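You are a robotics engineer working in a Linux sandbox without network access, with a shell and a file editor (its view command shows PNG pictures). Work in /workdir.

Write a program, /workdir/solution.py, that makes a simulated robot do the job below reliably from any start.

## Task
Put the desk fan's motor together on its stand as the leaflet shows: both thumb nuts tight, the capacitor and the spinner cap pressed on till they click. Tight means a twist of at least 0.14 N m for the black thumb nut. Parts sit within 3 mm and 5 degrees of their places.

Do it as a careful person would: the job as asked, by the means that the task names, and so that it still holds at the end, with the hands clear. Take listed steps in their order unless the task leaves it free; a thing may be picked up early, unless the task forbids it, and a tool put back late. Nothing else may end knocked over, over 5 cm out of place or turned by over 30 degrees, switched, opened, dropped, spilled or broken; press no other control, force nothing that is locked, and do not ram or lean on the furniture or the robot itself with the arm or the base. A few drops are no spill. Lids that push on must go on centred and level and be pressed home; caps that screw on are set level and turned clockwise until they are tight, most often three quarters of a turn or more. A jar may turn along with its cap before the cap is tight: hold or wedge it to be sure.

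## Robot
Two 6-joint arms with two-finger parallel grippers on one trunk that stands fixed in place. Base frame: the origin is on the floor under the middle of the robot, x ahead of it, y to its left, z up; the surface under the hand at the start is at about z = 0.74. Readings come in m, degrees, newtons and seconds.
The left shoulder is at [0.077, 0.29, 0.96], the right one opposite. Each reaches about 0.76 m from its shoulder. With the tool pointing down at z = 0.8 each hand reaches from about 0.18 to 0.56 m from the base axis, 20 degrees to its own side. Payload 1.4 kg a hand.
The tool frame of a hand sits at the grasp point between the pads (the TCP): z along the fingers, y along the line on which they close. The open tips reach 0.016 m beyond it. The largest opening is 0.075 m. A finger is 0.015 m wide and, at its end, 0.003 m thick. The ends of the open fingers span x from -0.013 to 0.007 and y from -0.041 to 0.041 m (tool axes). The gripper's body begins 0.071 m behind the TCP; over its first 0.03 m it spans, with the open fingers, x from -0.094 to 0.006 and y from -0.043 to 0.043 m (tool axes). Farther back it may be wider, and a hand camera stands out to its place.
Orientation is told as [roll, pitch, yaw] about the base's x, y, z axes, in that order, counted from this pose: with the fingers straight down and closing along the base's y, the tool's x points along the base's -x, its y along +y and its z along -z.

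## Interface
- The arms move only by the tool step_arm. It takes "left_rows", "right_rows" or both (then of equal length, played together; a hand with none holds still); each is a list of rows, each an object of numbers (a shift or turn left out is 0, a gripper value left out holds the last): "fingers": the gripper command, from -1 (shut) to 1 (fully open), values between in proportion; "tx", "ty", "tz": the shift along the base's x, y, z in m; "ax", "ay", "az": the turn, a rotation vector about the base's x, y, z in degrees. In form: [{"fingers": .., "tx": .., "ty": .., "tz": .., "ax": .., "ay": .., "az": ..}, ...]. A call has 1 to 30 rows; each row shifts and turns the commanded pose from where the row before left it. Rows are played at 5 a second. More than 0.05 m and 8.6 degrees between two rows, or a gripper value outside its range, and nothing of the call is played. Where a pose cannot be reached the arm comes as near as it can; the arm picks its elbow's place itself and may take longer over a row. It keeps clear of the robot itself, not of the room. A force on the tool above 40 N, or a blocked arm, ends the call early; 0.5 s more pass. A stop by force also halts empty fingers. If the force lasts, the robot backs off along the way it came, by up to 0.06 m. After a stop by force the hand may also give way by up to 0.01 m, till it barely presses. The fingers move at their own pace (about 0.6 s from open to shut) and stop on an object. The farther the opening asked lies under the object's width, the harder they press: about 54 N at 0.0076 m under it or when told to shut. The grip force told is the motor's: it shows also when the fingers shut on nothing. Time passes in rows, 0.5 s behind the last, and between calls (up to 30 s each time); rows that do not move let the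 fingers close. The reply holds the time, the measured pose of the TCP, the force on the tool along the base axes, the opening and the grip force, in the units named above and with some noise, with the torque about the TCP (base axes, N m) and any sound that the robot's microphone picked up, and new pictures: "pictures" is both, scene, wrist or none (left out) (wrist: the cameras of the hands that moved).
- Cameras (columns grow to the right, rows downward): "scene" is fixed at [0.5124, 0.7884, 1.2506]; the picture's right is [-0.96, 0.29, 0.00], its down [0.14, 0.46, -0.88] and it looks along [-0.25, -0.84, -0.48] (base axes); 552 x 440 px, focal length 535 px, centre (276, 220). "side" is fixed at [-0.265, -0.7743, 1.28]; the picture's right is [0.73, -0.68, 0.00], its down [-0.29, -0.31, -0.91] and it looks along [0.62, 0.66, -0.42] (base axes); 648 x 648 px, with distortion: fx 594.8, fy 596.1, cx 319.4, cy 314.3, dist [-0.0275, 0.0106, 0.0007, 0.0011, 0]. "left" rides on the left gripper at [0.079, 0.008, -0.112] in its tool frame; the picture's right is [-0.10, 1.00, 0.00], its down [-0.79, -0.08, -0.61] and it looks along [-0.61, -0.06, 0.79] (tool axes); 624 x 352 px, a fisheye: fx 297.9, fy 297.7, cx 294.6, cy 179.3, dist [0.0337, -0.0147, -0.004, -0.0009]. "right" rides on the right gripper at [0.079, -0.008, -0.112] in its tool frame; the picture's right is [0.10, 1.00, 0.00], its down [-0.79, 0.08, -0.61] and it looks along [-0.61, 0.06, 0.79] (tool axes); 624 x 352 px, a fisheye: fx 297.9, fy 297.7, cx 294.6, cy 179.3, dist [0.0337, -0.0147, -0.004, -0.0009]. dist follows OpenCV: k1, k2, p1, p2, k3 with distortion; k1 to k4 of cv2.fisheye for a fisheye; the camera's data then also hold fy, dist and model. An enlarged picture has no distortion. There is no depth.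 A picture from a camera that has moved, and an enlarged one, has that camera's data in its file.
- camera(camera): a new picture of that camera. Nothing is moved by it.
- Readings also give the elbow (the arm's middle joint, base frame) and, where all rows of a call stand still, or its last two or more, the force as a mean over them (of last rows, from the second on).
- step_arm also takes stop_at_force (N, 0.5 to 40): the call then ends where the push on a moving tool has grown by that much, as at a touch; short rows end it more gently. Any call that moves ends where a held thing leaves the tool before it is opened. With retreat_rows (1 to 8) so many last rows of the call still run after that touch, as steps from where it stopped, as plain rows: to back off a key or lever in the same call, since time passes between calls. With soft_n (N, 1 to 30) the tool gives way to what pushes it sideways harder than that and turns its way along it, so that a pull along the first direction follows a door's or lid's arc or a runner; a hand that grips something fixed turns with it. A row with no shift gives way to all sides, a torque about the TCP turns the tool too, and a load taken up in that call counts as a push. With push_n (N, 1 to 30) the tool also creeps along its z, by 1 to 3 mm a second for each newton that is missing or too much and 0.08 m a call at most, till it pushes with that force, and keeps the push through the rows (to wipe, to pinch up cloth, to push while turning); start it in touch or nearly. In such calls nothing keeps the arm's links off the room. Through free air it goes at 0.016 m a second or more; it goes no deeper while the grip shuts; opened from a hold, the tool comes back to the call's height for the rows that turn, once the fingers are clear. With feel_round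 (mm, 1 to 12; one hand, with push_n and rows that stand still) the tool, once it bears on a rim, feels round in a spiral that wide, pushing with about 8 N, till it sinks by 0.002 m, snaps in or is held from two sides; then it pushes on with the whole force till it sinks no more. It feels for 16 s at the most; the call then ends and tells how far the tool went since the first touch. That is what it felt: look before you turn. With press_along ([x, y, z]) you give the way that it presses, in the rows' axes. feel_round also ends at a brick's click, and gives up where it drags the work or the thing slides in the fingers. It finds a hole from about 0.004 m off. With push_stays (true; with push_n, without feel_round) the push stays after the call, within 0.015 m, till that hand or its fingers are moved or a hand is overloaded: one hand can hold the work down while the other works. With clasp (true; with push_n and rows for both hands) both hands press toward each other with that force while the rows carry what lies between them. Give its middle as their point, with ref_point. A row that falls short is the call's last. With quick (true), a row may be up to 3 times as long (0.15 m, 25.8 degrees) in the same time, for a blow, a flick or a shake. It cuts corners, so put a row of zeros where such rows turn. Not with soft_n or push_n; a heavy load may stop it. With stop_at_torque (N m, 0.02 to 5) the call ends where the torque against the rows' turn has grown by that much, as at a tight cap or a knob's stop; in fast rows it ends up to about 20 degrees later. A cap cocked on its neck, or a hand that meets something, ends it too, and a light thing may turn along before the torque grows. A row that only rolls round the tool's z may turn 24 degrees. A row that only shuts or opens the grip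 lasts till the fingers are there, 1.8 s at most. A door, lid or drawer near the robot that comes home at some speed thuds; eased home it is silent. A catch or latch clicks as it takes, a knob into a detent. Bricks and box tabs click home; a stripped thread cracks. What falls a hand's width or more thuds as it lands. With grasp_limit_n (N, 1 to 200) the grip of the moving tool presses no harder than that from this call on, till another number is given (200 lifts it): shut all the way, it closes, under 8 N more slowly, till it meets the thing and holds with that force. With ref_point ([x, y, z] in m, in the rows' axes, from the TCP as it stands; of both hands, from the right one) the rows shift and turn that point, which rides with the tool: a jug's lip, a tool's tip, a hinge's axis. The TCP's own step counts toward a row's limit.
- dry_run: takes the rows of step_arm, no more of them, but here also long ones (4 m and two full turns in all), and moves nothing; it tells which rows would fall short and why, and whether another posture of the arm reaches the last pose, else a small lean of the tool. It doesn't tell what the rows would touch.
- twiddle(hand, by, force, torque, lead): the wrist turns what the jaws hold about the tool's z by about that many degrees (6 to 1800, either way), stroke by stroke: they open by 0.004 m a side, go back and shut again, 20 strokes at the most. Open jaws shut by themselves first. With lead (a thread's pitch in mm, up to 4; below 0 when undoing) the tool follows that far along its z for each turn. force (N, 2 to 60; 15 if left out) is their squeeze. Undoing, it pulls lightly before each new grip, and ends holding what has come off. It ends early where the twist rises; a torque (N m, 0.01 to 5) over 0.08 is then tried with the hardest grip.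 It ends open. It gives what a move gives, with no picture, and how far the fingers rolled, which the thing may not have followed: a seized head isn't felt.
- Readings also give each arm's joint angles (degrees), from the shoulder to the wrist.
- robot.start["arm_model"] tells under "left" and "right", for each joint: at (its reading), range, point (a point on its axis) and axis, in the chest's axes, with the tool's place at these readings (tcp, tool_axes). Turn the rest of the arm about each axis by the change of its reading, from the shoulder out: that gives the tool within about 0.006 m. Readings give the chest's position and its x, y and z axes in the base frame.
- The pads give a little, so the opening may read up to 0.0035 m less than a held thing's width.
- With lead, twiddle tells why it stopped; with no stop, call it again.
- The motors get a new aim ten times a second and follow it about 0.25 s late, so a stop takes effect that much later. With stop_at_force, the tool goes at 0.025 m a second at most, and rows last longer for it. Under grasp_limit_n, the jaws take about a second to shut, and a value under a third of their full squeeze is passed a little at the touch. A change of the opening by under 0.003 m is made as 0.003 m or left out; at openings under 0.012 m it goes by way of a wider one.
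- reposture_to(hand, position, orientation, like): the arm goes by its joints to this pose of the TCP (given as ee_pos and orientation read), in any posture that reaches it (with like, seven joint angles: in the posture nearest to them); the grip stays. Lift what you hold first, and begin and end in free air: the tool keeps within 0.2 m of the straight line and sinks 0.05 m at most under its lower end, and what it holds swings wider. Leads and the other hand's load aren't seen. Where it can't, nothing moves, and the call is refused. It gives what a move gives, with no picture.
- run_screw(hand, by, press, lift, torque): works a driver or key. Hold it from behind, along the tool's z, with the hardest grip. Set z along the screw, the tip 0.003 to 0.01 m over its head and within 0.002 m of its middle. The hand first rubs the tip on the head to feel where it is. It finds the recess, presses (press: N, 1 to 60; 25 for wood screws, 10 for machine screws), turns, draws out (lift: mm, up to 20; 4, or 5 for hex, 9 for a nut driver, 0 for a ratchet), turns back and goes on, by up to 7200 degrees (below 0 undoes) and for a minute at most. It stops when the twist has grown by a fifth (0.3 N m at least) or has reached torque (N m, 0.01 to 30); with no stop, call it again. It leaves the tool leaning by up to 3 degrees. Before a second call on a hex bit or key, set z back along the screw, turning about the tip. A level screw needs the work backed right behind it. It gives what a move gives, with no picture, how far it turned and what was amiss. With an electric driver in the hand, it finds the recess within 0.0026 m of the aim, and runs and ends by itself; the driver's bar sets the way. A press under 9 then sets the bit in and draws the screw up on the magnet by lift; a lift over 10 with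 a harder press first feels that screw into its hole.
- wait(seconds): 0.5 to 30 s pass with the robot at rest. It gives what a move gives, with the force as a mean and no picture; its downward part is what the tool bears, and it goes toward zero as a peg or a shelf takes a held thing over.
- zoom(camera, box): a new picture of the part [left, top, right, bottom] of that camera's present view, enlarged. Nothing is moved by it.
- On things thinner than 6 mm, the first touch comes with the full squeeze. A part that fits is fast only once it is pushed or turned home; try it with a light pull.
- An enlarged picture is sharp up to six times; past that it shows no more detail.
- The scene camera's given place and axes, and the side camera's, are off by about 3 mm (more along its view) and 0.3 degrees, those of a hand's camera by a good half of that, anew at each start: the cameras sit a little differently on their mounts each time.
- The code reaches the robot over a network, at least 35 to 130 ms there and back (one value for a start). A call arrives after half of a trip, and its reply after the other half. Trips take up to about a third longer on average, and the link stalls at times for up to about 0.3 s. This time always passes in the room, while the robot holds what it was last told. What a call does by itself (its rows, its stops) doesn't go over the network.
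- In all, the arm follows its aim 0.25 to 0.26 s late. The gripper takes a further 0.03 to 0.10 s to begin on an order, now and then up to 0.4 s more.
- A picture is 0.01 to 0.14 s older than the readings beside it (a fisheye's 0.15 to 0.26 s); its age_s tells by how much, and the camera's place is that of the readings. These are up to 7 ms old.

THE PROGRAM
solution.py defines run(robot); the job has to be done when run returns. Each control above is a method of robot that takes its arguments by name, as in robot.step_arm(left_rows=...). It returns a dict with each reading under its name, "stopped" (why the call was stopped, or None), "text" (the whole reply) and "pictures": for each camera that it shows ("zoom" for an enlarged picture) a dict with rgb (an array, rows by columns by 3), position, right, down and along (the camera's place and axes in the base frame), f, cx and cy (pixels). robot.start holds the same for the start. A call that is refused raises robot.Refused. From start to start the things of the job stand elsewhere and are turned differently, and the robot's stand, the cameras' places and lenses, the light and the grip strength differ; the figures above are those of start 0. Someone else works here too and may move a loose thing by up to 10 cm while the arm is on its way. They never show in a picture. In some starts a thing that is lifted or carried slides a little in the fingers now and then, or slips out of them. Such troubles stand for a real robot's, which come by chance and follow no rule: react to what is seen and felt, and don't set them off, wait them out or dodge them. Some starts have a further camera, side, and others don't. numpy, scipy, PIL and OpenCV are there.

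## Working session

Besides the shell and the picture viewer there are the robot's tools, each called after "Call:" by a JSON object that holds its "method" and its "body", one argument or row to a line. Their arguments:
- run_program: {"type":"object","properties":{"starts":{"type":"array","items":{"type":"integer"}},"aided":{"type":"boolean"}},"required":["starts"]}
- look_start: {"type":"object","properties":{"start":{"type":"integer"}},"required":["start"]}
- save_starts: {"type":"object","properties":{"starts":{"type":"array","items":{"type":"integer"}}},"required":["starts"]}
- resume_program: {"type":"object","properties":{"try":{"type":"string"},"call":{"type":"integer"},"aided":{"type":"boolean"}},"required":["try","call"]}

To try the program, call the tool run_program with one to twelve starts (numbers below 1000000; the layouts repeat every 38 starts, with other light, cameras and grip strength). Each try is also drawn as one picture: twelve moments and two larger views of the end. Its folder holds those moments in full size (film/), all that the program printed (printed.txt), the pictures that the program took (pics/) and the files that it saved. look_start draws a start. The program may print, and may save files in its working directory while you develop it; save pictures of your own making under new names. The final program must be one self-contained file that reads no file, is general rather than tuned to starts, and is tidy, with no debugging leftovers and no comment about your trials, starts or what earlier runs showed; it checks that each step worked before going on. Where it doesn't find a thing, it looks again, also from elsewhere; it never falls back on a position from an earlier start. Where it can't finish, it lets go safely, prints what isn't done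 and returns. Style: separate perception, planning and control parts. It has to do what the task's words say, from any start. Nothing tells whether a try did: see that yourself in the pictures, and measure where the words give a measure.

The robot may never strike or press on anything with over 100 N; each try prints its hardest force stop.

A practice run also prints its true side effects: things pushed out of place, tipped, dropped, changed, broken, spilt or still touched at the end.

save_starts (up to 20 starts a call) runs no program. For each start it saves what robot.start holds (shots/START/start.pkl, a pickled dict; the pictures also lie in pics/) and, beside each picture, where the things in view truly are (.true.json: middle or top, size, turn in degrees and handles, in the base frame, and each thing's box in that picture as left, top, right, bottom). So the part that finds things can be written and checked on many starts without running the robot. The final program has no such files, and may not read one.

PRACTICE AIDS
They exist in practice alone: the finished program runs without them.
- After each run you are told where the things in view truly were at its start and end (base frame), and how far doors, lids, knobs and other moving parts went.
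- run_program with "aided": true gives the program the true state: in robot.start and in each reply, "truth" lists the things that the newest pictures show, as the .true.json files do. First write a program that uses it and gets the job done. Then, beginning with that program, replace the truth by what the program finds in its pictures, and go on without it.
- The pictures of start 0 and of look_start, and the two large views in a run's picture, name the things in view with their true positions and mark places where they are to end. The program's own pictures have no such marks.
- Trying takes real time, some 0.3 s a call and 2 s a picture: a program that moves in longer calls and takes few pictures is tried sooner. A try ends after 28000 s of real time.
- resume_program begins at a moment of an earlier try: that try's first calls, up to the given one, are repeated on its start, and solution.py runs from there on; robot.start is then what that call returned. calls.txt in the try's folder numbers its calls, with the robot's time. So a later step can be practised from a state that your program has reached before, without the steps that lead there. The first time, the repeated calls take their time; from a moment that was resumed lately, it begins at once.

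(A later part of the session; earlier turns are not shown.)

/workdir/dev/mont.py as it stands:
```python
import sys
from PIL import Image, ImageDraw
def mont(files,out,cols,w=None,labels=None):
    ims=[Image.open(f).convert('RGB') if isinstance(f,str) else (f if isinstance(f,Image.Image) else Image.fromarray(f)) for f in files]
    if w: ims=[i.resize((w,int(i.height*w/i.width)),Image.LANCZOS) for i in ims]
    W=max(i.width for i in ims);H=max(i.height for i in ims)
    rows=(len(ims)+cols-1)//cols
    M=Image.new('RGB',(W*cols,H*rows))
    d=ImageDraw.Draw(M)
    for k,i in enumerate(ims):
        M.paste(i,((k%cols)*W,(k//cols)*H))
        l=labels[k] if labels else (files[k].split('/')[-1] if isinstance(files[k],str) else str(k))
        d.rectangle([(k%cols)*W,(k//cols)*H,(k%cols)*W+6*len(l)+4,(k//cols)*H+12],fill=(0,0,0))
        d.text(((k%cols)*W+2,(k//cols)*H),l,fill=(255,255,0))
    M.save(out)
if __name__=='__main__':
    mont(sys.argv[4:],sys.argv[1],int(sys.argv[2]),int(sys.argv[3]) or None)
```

```bash
cd /workdir; n=$(grep -n "slide_stand" runs/042_start478/dev.txt | head -1 | cut -d: -f1); sed -n "$n,\$p" runs/042_start478/dev.txt | grep -v "match \(small\|large\)" | cut -c1-200 | head -150
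```

```text
[31 96] >slide_stand
[31 96] >sites
[31 96] <sites Goal cpu 0.8
[31 96] >take left stand Reach(steep 30 w 62 open 74 at [574.45  26.84 773.97]) 200
[32 120]    step l 18  [565.   36.1 801.8] F [0.8, -0.2, 1.3] M [0.04, 0.02, -0.04] g 75.0  
[33 120] match stand score 0.76 share 1.00 inn [-0.42 -1.64  1.87 -0.35  0.02 -0.18] sd [1.69 1.57 1.9  0.26 0.29 0.22] chi 3 t 1.6
[34 123]    step l 3  [566.4  35.1 791.9] F [0.7, 0.5, 1.0] M [0.06, 0.04, -0.04] g 75.0  
[34 123]      glide [  0.15  -1.29 -12.58] -> [ 0.67 -0.52  2.37 -0.12 -0.13 -0.21] lag [ 0.11  0.7   0.53 -0.27 -0.14  0.39] 
[35 124]    step l 5  [566.7  35.6 771.7] F [-1.1, 1.0, 1.4] M [0.0, 0.02, -0.03] g 75.0  
[35 124]      glide [ -0.67   0.52 -20.37] -> [ 1.15  0.35  0.07  0.12 -0.1   0.16] lag [ 0.01  0.28  0.97 -0.46  0.05  0.2 ] 0.0
[36 126]    step l 2  [566.3  34.8 770.7] F [3.4, -2.1, -0.4] M [0.03, -0.02, 0.01] g 75.0  
[36 126]      glide [-1.15 -0.35 -0.07] -> [ 0.95 -0.07 -0.89 -0.13 -0.22  0.16] lag [-0.   -0.64  0.23  0.2  -0.29 -0.09] 
[37 126]    step l 2  [567.4  34.7 772.5] F [5.5, -2.5, -1.5] M [0.02, 0.01, 0.03] g 75.0  
[37 126]      glide [-0.95  0.07  0.89] -> [ 1.82 -0.55  0.93 -0.11 -0.32 -0.09] lag [ 0.06 -0.69 -0.04  0.28 -0.   -0.13] 
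[38 128]    step l 2  [565.6  35.8 770.4] F [5.3, -1.6, -1.1] M [0.05, -0.01, -0.02] g 75.0  
[38 128]      glide [-1.82  0.55 -0.93] -> [ 0.14  0.65 -1.23  0.12 -0.01 -0.03] lag [ 0.02 -0.67  0.24  0.31 -0.06  0.32] 
[39 129]    step l 1 {'grasp_limit_n': 200} [564.8  35.  770.3] F [4.0, -2.8, -0.3] M [-0.14, -0.02, -0.1] g 61.8  
[39 129] <take left cpu 2.5
[39 129] >haul T[431.43  59.91 774.11]
[40 130]    step l 3  [562.7  34.6 769.5] F [9.3, -5.4, 0.7] M [0.67, 0.21, -0.07] g 61.8  
[40 130]      glide [-17.82   4.06   0.27] -> [15.85 -4.26 -0.36 -0.19 -3.57 -0.04] lag [ 0.15 -1.94  1.69  3.23 -1.24  1.02] [0. 0. 0.]
[41 132]    step l 5  [547.7  39.  768.6] F [9.8, -4.2, 0.9] M [0.39, -0.2, -0.15] g 61.8  
[41 132]      glide [-33.67   8.31   0.64] -> [18.93 -4.13 -1.17 -0.34 -4.38 -0.31] lag [ 0.43 -1.68  1.36  6.81 -2.16  1.44] [-1.59  0.43  0.  ]
[42 133]    step l 5  [526.7  45.4 768.3] F [9.4, -2.8, -0.9] M [0.14, -0.29, -0.18] g 61.8  
[42 133]      glide [-36.75   8.18   1.44] -> [16.1  -2.05 -1.63 -0.45 -3.57 -0.11] lag [ 0.83 -1.17  1.38  8.94 -2.24  1.08] [-3.48  0.84  0.  ]
[43 135]    step l 5  [506.8  50.6 768.3] F [9.8, -2.4, -1.0] M [0.03, -0.36, -0.09] g 61.8  
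[43 135]      glide [-33.92   6.11   1.9 ] -> [14.25 -1.19 -1.83 -0.4  -2.94  0.41] lag [ 1.1  -1.04  2.03  9.86 -2.82  0.45] [-5.09  1.04  0.  ]
[44 137]    step l 5  [484.3  56.  768.5] F [12.4, -5.7, -0.6] M [0.22, -0.4, -0.21] g 61.9  
[44 137]      glide [-32.07   5.25   2.11] -> [ 9.84 -0.15 -1.87 -0.36 -1.92  0.31] lag [ 1.34 -0.56  2.09 10.49 -2.92  0.28] [-6.51  1.16  0.  ]
[45 138]    step l 4  [460.4  60.6 768.8] F [10.9, -1.7, 0.0] M [-0.05, -0.08, -0.01] g 61.8  
[45 138]      glide [-27.65   4.2    2.14] -> [ 3.95  0.04 -1.9  -0.27 -0.69  0.56] lag [ 1.32 -0.2   2.27  9.84 -3.08 -0.4 ] [-7.5   1.18  0.  ]
[46 139]    step l 4  [444.6  64.2 768.4] F [9.8, -2.6, -0.5] M [0.04, -0.24, 0.03] g 61.8  
[46 139]      glide [-21.77   4.02   2.17] -> [ 5.98 -0.67 -2.39 -0.2  -1.25  0.65] lag [ 1.31 -0.4   2.46 10.6  -3.28 -0.38] [-7.89  1.17  0.  ]
[47 141]    step l 4  [424.4  68.7 768.4] F [10.8, -1.6, 0.7] M [0.01, -0.23, -0.02] g 61.8  
[47 141]      glide [-23.8    4.72   2.66] -> [ 3.66 -0.54 -2.59 -0.11 -1.01  0.46] lag [ 1.26 -0.17  2.29 11.11 -4.06 -0.37] [-8.49  1.24  0.  ]
[48 142]    step l 2  [423.   69.1 768.5] F [8.4, -0.8, 0.2] M [-0.17, -0.42, 0.08] g 61.8  
[48 142]      glide [-3.66  0.54  2.59] -> [ 2.14 -0.41 -2.56 -0.05 -0.51  0.36] lag [ 1.16 -0.1   1.88 11.27 -3.92 -0.88] [-8.86  1.29  0.  ]
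[48 142] <haul None cpu 0.4
[49 144]    step l 6  [426.4  67.6 769.2] F [0.3, 0.2, 0.5] M [0.09, 0.13, 0.08] g 61.8  
[50 144]    step l 1  [426.3  67.5 769.2] F [0.2, 1.0, 0.1] M [-0.03, -0.04, -0.01] g 73.8  
[50 144] >rise
[51 146]    step l 3  [428.3  69.2 797.4] F [-0.6, 0.3, -1.2] M [-0.02, -0.04, 0.03] g 73.8  
[51 146]      glide [-0.01  0.3  30.  ] -> [ 1.22  0.17 -1.49  0.   -0.01  0.04] lag [-0.11 -0.88 -0.19  0.34  0.02 -0.18] 
[51 146] <rise None cpu 0.1
[52 146] match stand score 0.74 share 1.00 inn [ 1.53  0.77  0.48 -0.08 -0.01  0.08] sd [4.61 4.92 1.01 0.21 0.22 1.61] chi 0 t 2.3
[52 146] >sites
[52 146] <sites Goal cpu 0.9
[52 146] >take left stand Reach(steep 5 w 62 open 74 at [441.39  57.74 773.58]) 200
[53 152]    step l 9  [431.   67.4 805.6] F [-4.3, 1.8, 0.0] M [0.02, 0.0, 0.01] g 73.8  
[54 152] match stand score 0.74 share 0.96 inn [-0.32  0.   -0.5  -0.26  0.12 -0.09] sd [1.26 1.06 0.64 0.2  0.22 0.23] chi 3 t 0.5
[55 154]    step l 3  [433.   67.8 795.3] F [2.2, -0.9, 1.8] M [0.07, 0.04, 0.06] g 73.8  
[55 154]      glide [  0.51   1.53 -12.69] -> [ 1.26 -1.    2.37 -0.06 -0.33 -0.02] lag [-0.24  0.74  0.6  -0.32 -0.35 -0.27] 
[56 156]    step l 5  [432.   67.7 775.7] F [0.5, -0.2, 1.3] M [0.04, -0.01, 0.0] g 73.8  
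[56 156]      glide [ -1.26   1.   -20.37] -> [ 0.49 -0.71  0.56  0.01 -0.02  0.11] lag [-0.07  0.51  0.71 -0.45 -0.29 -0.15] 0.0
[57 157]    step l 2  [431.1  68.3 774. ] F [-1.5, 1.5, -1.1] M [-0.01, -0.02, 0.0] g 73.8  
[57 157]      glide [-0.49  0.71 -0.56] -> [-0.41 -0.16 -1.14  0.01 -0.02  0.11] lag [-0.02 -0.65  0.15  0.01 -0.02 -0.36] 
[58 158]    step l 1 {'grasp_limit_n': 200} [431.1  67.9 774.2] F [-0.3, -0.2, 0.6] M [-0.04, -0.03, 0.02] g 61.9  
[58 158] <take left cpu 1.0
[58 158] >haul T[434.63  60.   773.54]
[59 160]    step l 2  [429.7  67.2 774.1] F [5.3, -3.4, 0.2] M [0.41, 0.34, -0.03] g 61.9  
[59 160]      glide [-6.31  2.64  1.85] -> [ 5.76 -2.08 -1.71 -0.12 -1.01  0.11] lag [ 0.19 -1.24  1.18  0.51 -0.16 -0.09] [0. 0. 0.]
[60 160]    step l 2  [429.2  68.2 774.1] F [6.1, -4.2, 0.3] M [0.53, 0.3, 0.03] g 61.9  
[60 160]      glide [-5.76  2.08  1.71] -> [ 4.92 -1.64 -1.76 -0.03 -0.81  0.03] lag [ 0.13 -1.17  1.31  1.49 -0.74 -0.32] [-0.58  0.21  0.  ]
[60 160] <haul None cpu 0.1
[61 162]    step l 2  [430.5  67.6 773.8] F [-1.2, 0.8, 0.3] M [0.17, 0.12, 0.01] g 61.9  
[62 162]    step l 1  [430.5  67.6 773.8] F [0.2, 1.0, 0.2] M [0.01, -0.03, 0.0] g 74.0  
[62 162] >rise
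[63 164]    step l 4  [431.2  68.  801.5] F [-0.3, -0.3, -0.9] M [-0.04, -0.02, 0.01] g 74.0  
[63 164]      glide [-0.    0.08 30.  ] -> [ 0.11 -0.61 -2.13 -0.01  0.09 -0.11] lag [ 0.05 -0.92 -0.2   0.31  0.04  0.05] 
[63 164] <rise None cpu 0.1
[64 164] match stand score 0.73 share 0.95 inn [-0.55 -0.22 -0.6  -0.1  -0.1  -0.14] sd [2.76 2.74 0.46 0.13 0.13 1.56] chi 2 t 2.1
[64 164] <slide_stand None cpu 12.3
[64 164] CHECKPOINT 0 call 64
[64 164] MOUNT 0 bush
[64 164] >inspect bush
[64 164] >gaze [648.84 362.09 754.19] 0.2 () ([ -6.14  -5.58 999.97] [   6.14    5.58 -999.97]) None
[65 175]    step l 24  [611.2 349.6 813.2] F [-7.2, -0.9, 0.6] M [-0.03, 0.03, 0.06] g 74.0  
[65 175] <gaze left cpu 3.6
[66 175] identify bush score 0.92 share 0.74 tilt 0 [647.01 362.08 755.59] t 2.5
[66 175] match bush score 0.93 share 0.74 inn [-1.84 -0.04  1.4  -0.27  0.12  1.96] sd [ 3.98  1.92  3.44  2.2   2.27 19.66] chi 0 t 0.8
[67 175] <inspect None cpu 7.4
[67 175] SITS bush False [-295.01  218.31   -9.82] tilt 0.1 []
[67 175] >next_move bush (seat on its foot seat at a slant on its side as it is) Step
[67 175] <next_move (left Reach(steep 40 w 14 open 26 at [644.74 364.07 766.99]) on its foot) cpu 2.1
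[67 175] >take left bush Reach(steep 40 w 14 open 26 at [644.74 364.07 766.99]) 50
[68 185]    step l 1  [615.5 349.5 815.1] F [5.6, 0.4, 0.5] M [0.01, 0.07, -0.07] g 26.1  
[68 185] RECOVER Blocked('no clear way') travel < take < lift < fetch < mount < persist
[68 185] >rise 0.015
[69 190]    step l 4  [621.7 349.1 848.2] F [7.4, 0.0, 0.5] M [0.04, 0.08, 0.0] g 26.1  
[69 190]      glide [ 0.11 -0.11 35.  ] -> [ 5.3  -0.07 -1.97 -0.04 -0.19 -0.05] lag [-0.03  0.25  0.09 -0.21  0.05  0.03] 
[69 190] <rise None cpu 0.1
[69 190] MOUNT 0 bush
[69 190] >inspect bush
[69 190] >gaze [647.31 361.36 756.09] 0.2 () ([  -0.88   -0.17 1000.  ] [    0.88     0.17 -1000.  ]) None
[70 194]    step l 13  [603.3 367.7 823.8] F [0.6, -0.2, 1.5] M [0.01, 0.05, 0.06] g 26.1  
[70 194] <gaze left cpu 0.7
[71 194] identify bush score 0.82 share 0.83 tilt 0 [645.36 361.88 755.75] t 1.8
[71 194] match bush score 0.92 share 1.00 inn [-1.19  0.54 -0.89 -0.03 -0.28  2.63] sd [ 1.51  1.51  1.35  2.02  2.02 19.14] chi 1 t 0.5
[72 194] <inspect None cpu 3.4
[72 194] SITS bush False [-295.02  218.15   -9.82] tilt 0.1 []
[72 194] >next_move bush (seat on its foot seat at a slant on its side as it is) Step
[72 194] <next_move (left Reach(steep 40 w 14 open 26 at [643.11 365.61 769.28]) on its foot) cpu 3.1
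[72 194] >take left bush Reach(steep 40 w 14 open 26 at [643.11 365.61 769.28]) 50
[73 202]    step l 10  [629.  370.  795.6] F [-1.9, -0.8, 0.5] M [-0.01, 0.08, 0.05] g 26.1  
[74 202] match bush score 0.88 share 1.00 inn [ 0.79  1.3   0.03 -0.31 -0.04 43.21] sd [ 1.07  1.13  0.89  0.3   0.33 18.18] chi 2 t 0.9
[75 204]    step l 3  [623.1 366.9 772.8] F [3.2, 1.1, -0.7] M [-0.01, 0.03, -0.06] g 26.1  
[75 204]      glide [  0.28   0.68 -14.2 ] -> [-5.42 -1.29 -9.06 -0.49  1.18  0.05] lag [ 0.23 -0.93 -0.12  0.1   0.41  0.18] 
[76 206]    step l 3  [630.5 369.4 764.8] F [-6.6, -1.3, -0.1] M [-0.03, -0.02, 0.0] g 26.1  
[76 206]      glide [ 5.43  1.29 -8.94] -> [ 1.91  0.37  1.31 -0.08 -0.55 -0.04] lag [ 0.13  0.7   0.    0.32  0.47 -0.25] 0.0
[77 207]    step l 2  [631.3 369.7 767.3] F [-4.5, -1.0, 1.3] M [-0.03, -0.05, -0.03] g 26.1  
[77 207]      glide [-1.91 -0.37 -1.31] -> [ 2.67  0.65  3.79 -0.07 -0.42  0.  ] lag [ 0.04 -0.17  0.4  -0.25  0.39 -0.02] 
[78 208]    step l 2  [629.  369.4 762.9] F [1.7, 1.5, -1.0] M [-0.03, -0.03, 0.0] g 26.1  
[78 208]      glide [-2.67 -0.65 -3.79] -> [ 0.45  0.56 -0.62  0.04 -0.39  0.09] lag [ 0.03 -0.38 -0.13  0.26  0.28 -0.04] 
[79 209]    step l 1 {'grasp_limit_n': 50} [628.9 369.9 762.9] F [3.3, 0.5, 0.6] M [0.02, -0.01, 0.05] g 13.2  
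[79 209] <take left cpu 1.4
[79 209] >rise
[80 211]    step l 4  [626.2 369.4 787. ] F [-0.7, 0.4, -2.0] M [0.0, -0.04, -0.02] g 13.2  
[80 211]      glide [ 0.  0. 30.] -> [-2.75 -0.87 -5.96 -0.23  0.7  -0.03] lag [ 0.02 -0.97 -0.68  0.2   0.03 -0.01] 
[81 212]    step l 2  [626.6 369.7 788.5] F [0.8, 0.8, -1.9] M [0.0, -0.01, 0.02] g 13.2  
[81 212]      glide [2.75 0.87 5.96] -> [-2.35 -0.72 -4.41 -0.17  0.52 -0.02] lag [ 0.01 -0.8  -0.69  0.28  0.27 -0.01] 
[81 212] <rise None cpu 0.3
[82 212] match bush score 0.79 share 0.88 inn [ 0.46 -0.38 -0.33 -0.2   0.34  2.03] sd [0.94 0.93 1.07 2.31 2.34 1.53] chi 0 t 1.2
[82 212] >put_down left on its foot on its foot
[82 212] >release left 0.014 Goal
[82 212] <release Reach(steep 32 w 14 open 20 at [390.75 195.1  762.5 ]) cpu 0.2
[83 218]    step l 15  [376.8 202.1 787.5] F [1.0, 0.2, 1.2] M [0.03, 0.1, -0.03] g 13.2  
[84 218] match stand score 0.54 share 1.00 inn [-0.23  0.85 -2.95  0.22  0.51  0.12] sd [1.4  0.88 1.18 0.16 0.23 0.22] chi 6 t 2.0
[85 223]    step l 6  [375.  202.  761.6] F [-0.7, 0.4, 1.0] M [0.03, 0.04, -0.01] g 13.2  
[85 223]      glide [ -0.43  -0.08 -26.23] -> [-0.85 -0.6   0.13  0.02  0.39 -0.26] lag [ 0.02  0.66  0.49 -0.6  -0.1   0.35] 
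[86 224]    step l 4  [372.9 203.8 755.8] F [-2.3, 0.6, 5.2] M [0.01, 0.01, 0.02] g 13.2  
[86 224]      glide [ 0.85  0.6  -7.13] -> [-2.8   1.45  1.21  0.42  0.58  0.19] lag [-0.08  1.36  0.36 -1.11 -0.06  0.18] 0.7
[87 225]    step l 2  [373.2 203.7 755.9] F [0.2, -1.0, 0.8] M [0.0, 0.04, 0.02] g 13.2  
[88 226]    step l 1  [373.2 203.6 755.9] F [-0.2, -1.1, -0.2] M [-0.01, 0.08, 0.01] g 20.3  
[88 226] >rise
[89 228]    step l 3  [375.7 202.6 787.4] F [0.4, -0.1, -1.5] M [0.02, -0.01, 0.01] g 20.3  
[89 228]      glide [-0.1  -0.27 30.  ] -> [ 2.33 -0.82  1.97 -0.14 -0.47 -0.07] lag [-0.03 -0.53 -0.13  0.29  0.02  0.04] 
[89 228] <rise None cpu 0.2
[89 228] <put_down None cpu 4.0
[89 228] >inspect bush
[89 228] >gaze [392.24 195.2  749.31] 0.2 () ([   0.   -0. 1000.] [   -0.     0. -1000.]) None
[90 230]    step l 6  [373.4 205.4 819.8] F [-2.8, 0.7, 0.4] M [-0.04, -0.04, -0.06] g 20.3  
[90 230] <gaze left cpu 0.2
[91 230] identify bush score 0.83 share 1.00 tilt 0 [389.94 196.02 749.25] t 2.6
[91 230] match bush score 0.91 share 1.00 inn [-2.18  0.87 -0.16  0.15 -0.41 -2.04] sd [3.02 2.78 2.28 5.39 5.39 5.4 ] chi 1 t 0.7
[92 230] match stand score 0.58 share 1.00 inn [ 1.35  0.16  0.01 -0.07  0.04  0.18] sd [0.98 0.77 0.64 0.14 0.17 0.21] chi 3 t 0.3
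[92 230] <inspect None cpu 4.7
[92 230] >next_move bush (seat seat at a slant on its foot on its side as it is) Step
[92 230] <next_move (left Reach(steep 0 w 14 open 26 at [391.59 195.24 765.54]) seat) cpu 2.4
[92 230] >take left bush Reach(steep 0 w 14 open 26 at [391.59 195.24 765.54]) 50
[93 238]    step l 5  [376.2 203.7 797.7] F [-2.2, 1.7, 0.1] M [0.07, -0.01, 0.02] g 26.2  
```

View /workdir/runs/042_start478/film.png

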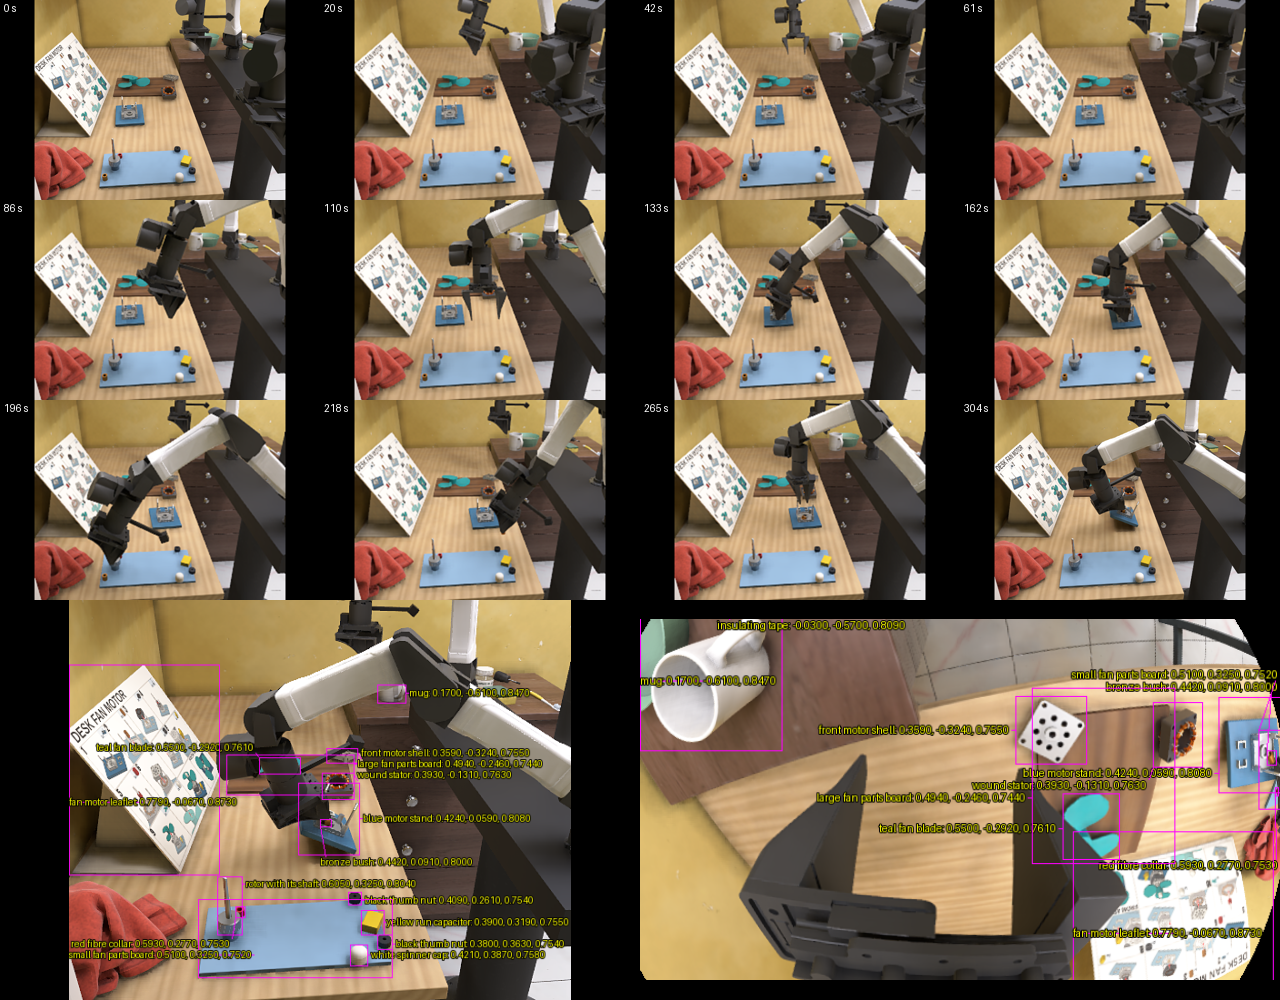

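```bash
cd /workdir && n=$(grep -n "FAULT drop" runs/042_start478/dev.txt | head -1 | cut -d: -f1); sed -n "$n,\$p" runs/042_start478/dev.txt | grep -v "match \(small\|large\)" | cut -c1-190 | head -85; ls runs/042_start478/ov | tail -8; python3 dev/mont.py /tmp/m.png 4 380 $(ls runs/042_start478/ov/* | tail -4)
```

```text
[100 248] FAULT drop bush at [ 1.3   1.01 41.76]
[101 250]    step l 3  [430.7  66.  810.5] F [-1.1, 0.7, 1.2] M [-0.01, 0.04, -0.01] g 27.1  
[102 251]    step l 1  [429.6  65.2 808.5] F [2.5, -1.3, 1.6] M [0.0, 0.03, -0.01] g 1.6  
[102 251] RECOVER Blocked('FAULT: dropped the bush') _send < play < travel < run < insert < mount < persist
[103 252]    step l 2  [430.   65.8 808.3] F [0.7, -0.2, 1.7] M [-0.04, -0.03, -0.01] g 1.6  
[104 253]    step l 1  [429.8  66.  808.1] F [0.6, 0.1, 0.6] M [0.02, 0.0, 0.02] g 25.6  
[104 253] >rise 0.015
[105 254]    step l 3  [427.4  67.9 816.9] F [-0.9, 0.6, -2.0] M [0.0, 0.01, -0.04] g 25.6  
[105 254]      glide [-0.03 -0.04 15.  ] -> [-2.37  1.97 -6.5   0.77  0.91  0.03] lag [-0.   -0.7  -0.29  0.19 -0.01 -0.  ] 
[106 255]    step l 2  [430.   66.5 821.7] F [4.1, -2.4, -0.8] M [0.04, -0.02, 0.04] g 25.6  
[106 255]      glide [ 2.37 -1.97  6.5 ] -> [-0.15 -0.09 -1.41  0.06  0.08  0.03] lag [ 0.   -0.77  0.31 -0.16 -0.24 -0.  ] 
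[106 255] <rise None cpu 0.3
[106 255] MOUNT 0 bush
[106 255] >inspect bush
[106 255] >find bush
[106 255] >gaze [441.56  55.19 740.  ] 0.28 ()
[107 258]    step l 10  [433.2  89.7 889.4] F [8.8, -4.3, 1.4] M [0.03, 0.04, 0.05] g 25.6  
[107 258] <gaze left cpu 0.2
[108 258] match stand score 0.62 share 0.93 inn [ 0.15 -0.82  0.88 -0.34 -0.13 -0.08] sd [1.15 1.05 0.56 0.2  0.19 0.19] chi 2 t 0.3
[108 258] sightings bush [('0.22', [442.0, -137.0])]
[108 258] sightings bush [('0.60', [449.0, 81.0])]
[109 258] identify bush score 0.94 share 1.00 tilt 49 [447.83  82.31 768.93] t 3.3
[109 258] FOUND bush [447.83  82.31 768.93] tilt 49 []
[109 258] <find None cpu 5.0
[109 258] >gaze [447.83  82.31 768.93] 0.2 () ([606.71 445.88 658.09] [-606.71 -445.88 -658.09]) None
[110 264]    step l 5  [438.8  89.4 845.9] F [-2.4, 1.8, 1.5] M [-0.01, 0.06, -0.01] g 25.6  
[110 264] <gaze left cpu 0.3
[111 264] identify bush score 0.92 share 0.99 tilt 49 [449.43  82.57 767.82] t 3.4
[111 264] match bush score 0.92 share 0.99 inn [ 1.63  0.23 -1.12  8.57  6.29  9.71] sd [ 1.22  1.38  2.29 12.03  8.95 13.02] chi 2 t 0.9
[112 264] match stand score 0.62 share 0.87 inn [-0.12  0.65 -0.73  0.09  0.04  0.11] sd [0.63 0.63 0.49 0.15 0.15 0.17] chi 3 t 0.3
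[112 264] <inspect None cpu 10.3
[112 264] SITS bush False [-24.29   8.09   2.77] tilt 48.9 []
[112 264] >next_move bush (seat on its foot seat at a slant on its side as it is) Step
[112 264] <next_move (left Reach(steep 26 w 14 open 26 at [458.63  90.02 782.15]) seat) cpu 2.1
[112 264] >take left bush Reach(steep 26 w 14 open 26 at [458.63  90.02 782.15]) 50
[113 276]    step l 17  [446.9 105.2 817.5] F [0.3, 1.2, 1.1] M [0.0, 0.02, -0.05] g 25.6  
[114 276] match bush score 0.87 share 1.00 inn [-2.52 -0.71 -0.53  4.98  4.2   5.46] sd [ 0.93  0.94  1.48 11.58  8.63 12.62] chi 8 t 1.2
[115 279]    step l 3  [443.2  99.5 805.2] F [-4.0, 1.3, 0.8] M [0.04, 0.01, -0.01] g 25.6  
[115 279]      glide [ -2.4   -4.27 -14.16] -> [-1.09 -0.12  1.23  0.19 -0.05 -0.38] lag [ 0.12  0.88 -0.38 -0.35 -0.41  0.41] 
[116 281]    step l 5  [447.   95.3 788.7] F [-3.2, 0.4, 1.0] M [0.02, 0.06, 0.0] g 25.6  
[116 281]      glide [  2.87  -3.82 -18.7 ] -> [ 0.86 -0.29  2.24  0.24 -0.21 -0.08] lag [ 0.13  0.8   0.19 -0.61 -0.52  0.2 ] 0.0
[117 282]    step l 2  [446.7  97.3 786. ] F [-2.6, 0.4, 0.9] M [-0.02, -0.03, 0.04] g 25.6  
[117 282]      glide [-0.86  0.29 -2.24] -> [-0.27  0.14 -0.52  0.33  0.04 -0.1 ] lag [-0.28  0.61  0.48 -0.34 -0.48 -0.03] 
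[118 283]    step l 1 {'grasp_limit_n': 50} [449.4  92.8 787.4] F [-2.7, -1.1, 1.7] M [0.13, 0.07, -0.06] g 11.4  
[118 283] <take left cpu 2.1
[118 283] >rise
[119 284]    step l 4  [450.   92.2 789.8] F [2.4, -2.9, -9.8] M [0.03, 0.19, -0.03] g 11.2  
[119 284]      glide [ 0.  0. 30.] -> [  1.5    0.79 -27.55   1.46  -0.25   0.03] lag [-0.4  -1.14 -0.73  0.65 -0.46 -0.39] 
[120 286]    step l 3  [444.4  95.1 800.9] F [1.4, -3.1, -11.6] M [0.04, 0.16, 0.06] g 10.5  
[120 286]      glide [-1.5  -0.79 27.55] -> [ -4.29   3.37 -16.9    2.22   1.44  -0.34] lag [-0.58 -1.15  0.06 -0.07 -0.71 -0.42] 
[121 287]    step l 3  [444.3  96.  808.4] F [3.0, -2.6, -13.5] M [0.16, 0.19, 0.0] g 10.3  
[121 287]      glide [ 4.29 -3.37 16.9 ] -> [-4.59  3.78 -9.35  2.04  1.01 -0.83] lag [-0.55 -1.16  0.71 -0.54 -0.72 -0.03] 
[121 287] <rise None cpu 0.3
[122 287] match bush score 0.23 share 0.80 inn [ 4.21 -0.6  -1.69  1.94 -7.85  0.25] sd [1.14 0.7  1.1  1.82 2.69 1.62] chi 24 t 1.0
[123 287] match bush score 0.46 share 0.71 inn [  4.86  -0.45  -3.08 -12.7   17.54   5.08] sd [ 4.45  1.97  4.91  5.09 11.03  3.11] chi 50 t 0.9
[123 287] >insert left Step
[123 287] >release left 0.014 Goal
[123 287] <release Reach(steep 45 w 14 open 20 at [432.68  68.89 779.33]) cpu 0.1
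[123 287] RECOVER Blocked('no clear way') travel < run < insert < mount < persist
[123 287] >rise 0.015
[124 296]    step l 3  [446.6  96.7 820.8] F [-0.6, -1.2, -13.4] M [0.07, 0.21, 0.01] g 10.2  
[124 296]      glide [ 0.  0. 15.] -> [ 2.25  1.04 -3.08  1.07 -0.51 -0.33] lag [-0.21 -1.17  0.06 -0.04 -0.46 -0.04] 
[124 296] <rise None cpu 0.1
[124 296] MOUNT 0 bush
[124 296] >insert left Step
[124 296] >release left 0.014 Goal
[124 296] <release Reach(steep 45 w 14 open 20 at [432.68  68.89 779.33]) cpu 0.1
[124 296] RECOVER Blocked('no clear way') travel < run < insert < mount < persist
[124 296] >rise 0.015
[125 304]    step l 3  [447.6  97.8 832.5] F [2.6, -1.6, -14.1] M [0.12, 0.13, 0.0] g 10.3  
[125 304]      glide [ 0.  0. 15.] -> [ 0.97  0.81 -3.12  0.23 -0.77 -0.16] lag [ 0.   -0.38 -0.73  0.65 -0.45  0.05] 
[125 304] <rise None cpu 0.1
[125 304] MOUNT 0 bush
[125 304] >insert left Step
[125 304] >release left 0.014 Goal
[125 304] <release Reach(steep 45 w 14 open 20 at [432.68  68.89 779.33]) cpu 0.1
[125 304] Traceback (most recent call last):
  File "solution.py", line 2736, in run
    try: body(robot)
         ~~~~^^^^^^^
  File "solution.py", line 2762, in run
    job.run()
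    ~~~~~~~^^
  File "solution.py", line 2589, in run
    if not self.persist(10, self.mount, thing, step):
0094_0032.jpg
0099_0033.jpg
0109_0034.jpg
0111_0035.jpg
0111_0036.jpg
0114_0037.jpg
0122_0038.jpg
0123_0039.jpg
```

View /tmp/m.png

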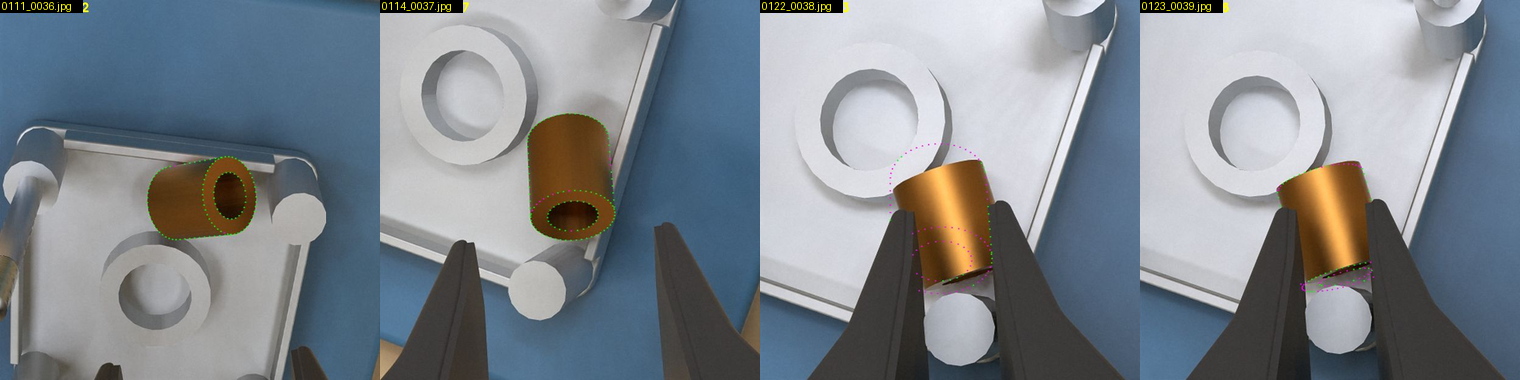

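```bash
cd /workdir && n=$(grep -n "MOUNT 3" runs/042_start483/dev.txt | head -1 | cut -d: -f1); sed -n "$n,\$p" runs/042_start483/dev.txt | grep -v "match \(small\|large\)\|glide" | cut -c1-190 | head -30; echo ======; n=$(grep -n "FAULT drop spinner" runs/042_start489/dev.txt | head -1 | cut -d: -f1); sed -n "$n,\$p" runs/042_start489/dev.txt | grep -v "match \(small\|large\)\|glide\| step " | cut -c1-190 | head -60; python3 dev/mont.py /tmp/m.png 4 380 $(ls runs/042_start483/ov/* | tail -2) $(ls runs/042_start483/pics/*left.png | tail -1) runs/042_start483/film/$(ls runs/042_start483/film | tail -1) $(ls runs/042_start489/ov/* | tail -3) $(ls -t runs/042_start489/pics/*left.png | head -1); ls runs/042_start483/film
```

```text
[160 361] MOUNT 3 collar
[160 361] >inspect collar
[160 361] >gaze [615.46 368.05 743.51] 0.2 () ([998.37  56.45   7.98] [-998.37  -56.45   -7.98]) None
[161 367]    step l 14  [600.  362.9 822.1] F [1.7, 0.3, 0.6] M [0.0, 0.0, 0.0] g 14.4  
[161 367] <gaze left cpu 0.4
[162 367] identify collar score 0.85 share 1.00 tilt 90 [615.97 365.45 745.59] t 2.5
[162 367] match collar score 0.86 share 1.00 inn [ 0.49 -2.59  2.14  4.59  0.69 -0.03] sd [ 3.15  1.52  3.2  19.61  2.47  2.19] chi 4 t 0.8
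[163 367] <inspect None cpu 4.2
[163 367] SITS collar False [184.28 392.39 -56.19] tilt 90.1 []
[163 367] >next_move collar (seat on its foot seat at a slant on its side as it is) Step
[163 367] <next_move None cpu 2.3
[163 367] >part_in_the_way collar
[163 367] >next_move collar (on its foot on its side as it is)
[163 367] <next_move None cpu 1.9
[163 367] >next_move collar (on its foot on its side as it is)
[163 367] <next_move None cpu 2.3
[163 367] >next_move collar (on its foot on its side as it is)
[163 367] <next_move None cpu 2.3
[163 367] <part_in_the_way None cpu 6.5
[163 367] RECOVER Setback('there is no way to grip the collar') make_room < fetch < mount < persist
[163 367] >rise 0.015
[164 381]    step l 2  [597.9 362.2 831.9] F [-4.1, -0.3, -1.2] M [0.0, -0.05, 0.02] g 14.4  
[165 382]    step l 2  [600.7 362.4 837.2] F [6.2, 1.3, -0.5] M [-0.02, 0.01, 0.01] g 14.4  
[165 382] <rise None cpu 0.1
[165 382] MOUNT 3 collar
[165 382] >inspect collar
[165 382] >gaze [615.12 367.65 745.41] 0.2 () ([998.43  56.08  -0.88] [-998.43  -56.08    0.88]) None
[166 384]    step l 4  [595.1 362.6 815.3] F [1.6, -0.5, -0.1] M [0.02, 0.03, 0.03] g 14.4  
[166 384] <gaze left cpu 0.1
[167 384] identify collar score 0.84 share 1.00 tilt 90 [614.81 368.45 745.97] t 2.4
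======
[751 1412] FAULT drop spinner cap at [ 18.29  31.3  138.54]
[753 1414] RECOVER Blocked('FAULT: dropped the spinner cap') _send < play < travel < run < insert < mount < persist
[755 1416] >rise 0.015
[756 1418] <rise None cpu 0.1
[756 1418] MOUNT 9 spinner cap
[756 1418] >inspect spinner cap
[756 1418] >find spinner cap
[756 1418] >gaze [420.39  74.82 740.  ] 0.28 ()
[757 1420] <gaze left cpu 0.2
[758 1420] match stand score 0.70 share 0.20 inn [-0.12 -0.71 -0.03 -0.18  0.06  0.02] sd [0.99 0.95 0.44 0.13 0.14 0.21] chi 1 t 0.3
[758 1420] sightings spinner cap [('0.32', [415.0, 418.0]), ('0.29', [442.0, 423.0]), ('0.23', [439.0, 126.0])]
[758 1420] sightings spinner cap []
[759 1420] identify spinner cap score 0.55 share 1.00 tilt 90 [433.61 422.16 771.23] t 3.0
[760 1420] identify spinner cap score 0.58 share 1.00 tilt 68 [436.88 431.35 765.04] t 2.8
[760 1420] >gaze [420.39  74.82 740.  ] 0.28 ([ 345.06 -125.02 -930.22])
[761 1431] <gaze left cpu 0.3
[762 1431] match stand score 0.67 share 0.34 inn [-0.44 -0.42 -0.11  0.04  0.08  0.1 ] sd [0.99 0.88 0.46 0.14 0.15 0.2 ] chi 1 t 0.3
[762 1431] sightings spinner cap [('0.80', [443.0, 124.0]), ('0.38', [308.0, 93.0]), ('0.30', [308.0, 60.0])]
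[762 1431] sightings spinner cap []
[763 1431] identify spinner cap score 0.89 share 1.00 tilt 1 [444.19 122.93 748.9 ] t 3.4
[763 1431] FOUND spinner cap [444.19 122.93 748.9 ] tilt 1 []
[763 1431] <find None cpu 12.3
[763 1431] >gaze [444.19 122.93 748.9 ] 0.2 () ([  5.24  14.74 999.88] [  -5.24  -14.74 -999.88]) None
[764 1439] <gaze left cpu 0.8
[765 1439] identify spinner cap score 0.87 share 1.00 tilt 1 [443.95 122.82 748.96] t 3.3
[765 1439] match spinner cap score 0.88 share 1.00 inn [-0.23 -0.12  0.29 -1.56  0.53 16.07] sd [ 1.39  1.43  1.93  2.21  2.09 19.63] chi 1 t 0.7
[766 1439] match stand score 0.59 share 0.54 inn [ 0.27  0.02 -0.29  0.11 -0.01  0.13] sd [0.73 0.63 0.46 0.12 0.13 0.18] chi 0 t 0.2
[766 1439] <inspect None cpu 17.9
[766 1439] SITS spinner cap False [  43.13   79.48 -116.24] tilt 0.1 []
[766 1439] >next_move spinner cap (seat on its foot seat at a slant on its side as it is) Step
[766 1439] <next_move (left Reach(steep 5 w 24 open 36 at [445.02 125.57 759.24]) seat) cpu 3.7
[766 1439] >take left spinner cap Reach(steep 5 w 24 open 36 at [445.02 125.57 759.24]) 50
[767 1453] RECOVER Blocked('no clear way') travel < take < lift < fetch < mount < persist
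[767 1453] >rise 0.015
[768 1460] <rise None cpu 0.1
[768 1460] MOUNT 9 spinner cap
[768 1460] >inspect spinner cap
[768 1460] >gaze [444.04 123.71 750.46] 0.2 () ([   0.54    1.98 1000.  ] [   -0.54    -1.98 -1000.  ]) None
[769 1462] <gaze left cpu 0.3
[770 1462] identify spinner cap score 0.88 share 1.00 tilt 0 [444.18 122.25 749.2 ] t 2.7
[770 1462] match spinner cap score 0.88 share 1.00 inn [ 0.12 -1.59 -1.14 -1.69  0.19  1.09] sd [ 1.14  1.18  1.08  2.02  2.02 10.6 ] chi 1 t 0.5
[771 1462] match stand score 0.58 share 0.54 inn [-0.18 -0.08 -0.    0.15 -0.11  0.15] sd [0.44 0.45 0.32 0.09 0.1  0.16] chi 0 t 0.2
[771 1462] <inspect None cpu 4.3
[771 1462] SITS spinner cap False [  43.45   79.21 -116.19] tilt 0.1 []
[771 1462] >next_move spinner cap (seat on its foot seat at a slant on its side as it is) Step
[771 1462] <next_move (left Reach(steep 5 w 24 open 36 at [445.36 125.26 759.31]) seat) cpu 2.8
[771 1462] >take left spinner cap Reach(steep 5 w 24 open 36 at [445.36 125.26 759.31]) 50
[772 1475] RECOVER Blocked('no clear way') travel < take < lift < fetch < mount < persist
[772 1475] >rise 0.015
[773 1481] <rise None cpu 0.1
[773 1481] MOUNT 9 spinner cap
[773 1481] >inspect spinner cap
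[773 1481] >gaze [444.37 123.41 750.53] 0.2 () ([   0.35    1.34 1000.  ] [   -0.35    -1.34 -1000.  ]) None
[774 1483] <gaze left cpu 0.3
[775 1483] identify spinner cap score 0.87 share 1.00 tilt 0 [444.26 122.57 749.33] t 2.9
[775 1483] match spinner cap score 0.88 share 1.00 inn [-0.13 -0.98 -0.98 -2.38  0.26  1.16] sd [1.12 1.16 1.08 2.02 2.01 9.24] chi 1 t 0.6
[776 1483] match stand score 0.58 share 0.54 inn [-0.1  -0.1  -0.02  0.11 -0.03  0.1 ] sd [0.38 0.4  0.29 0.08 0.09 0.14] chi 0 t 0.2
[776 1483] <inspect None cpu 4.7
[776 1483] SITS spinner cap False [  43.47   79.38 -116.22] tilt 0.1 []
[776 1483] >next_move spinner cap (seat on its foot seat at a slant on its side as it is) Step
00_0s.png
01_27s.png
02_58s.png
03_91s.png
04_115s.png
05_137s.png
06_166s.png
07_202s.png
08_238s.png
09_301s.png
10_357s.png
11_402s.png
```

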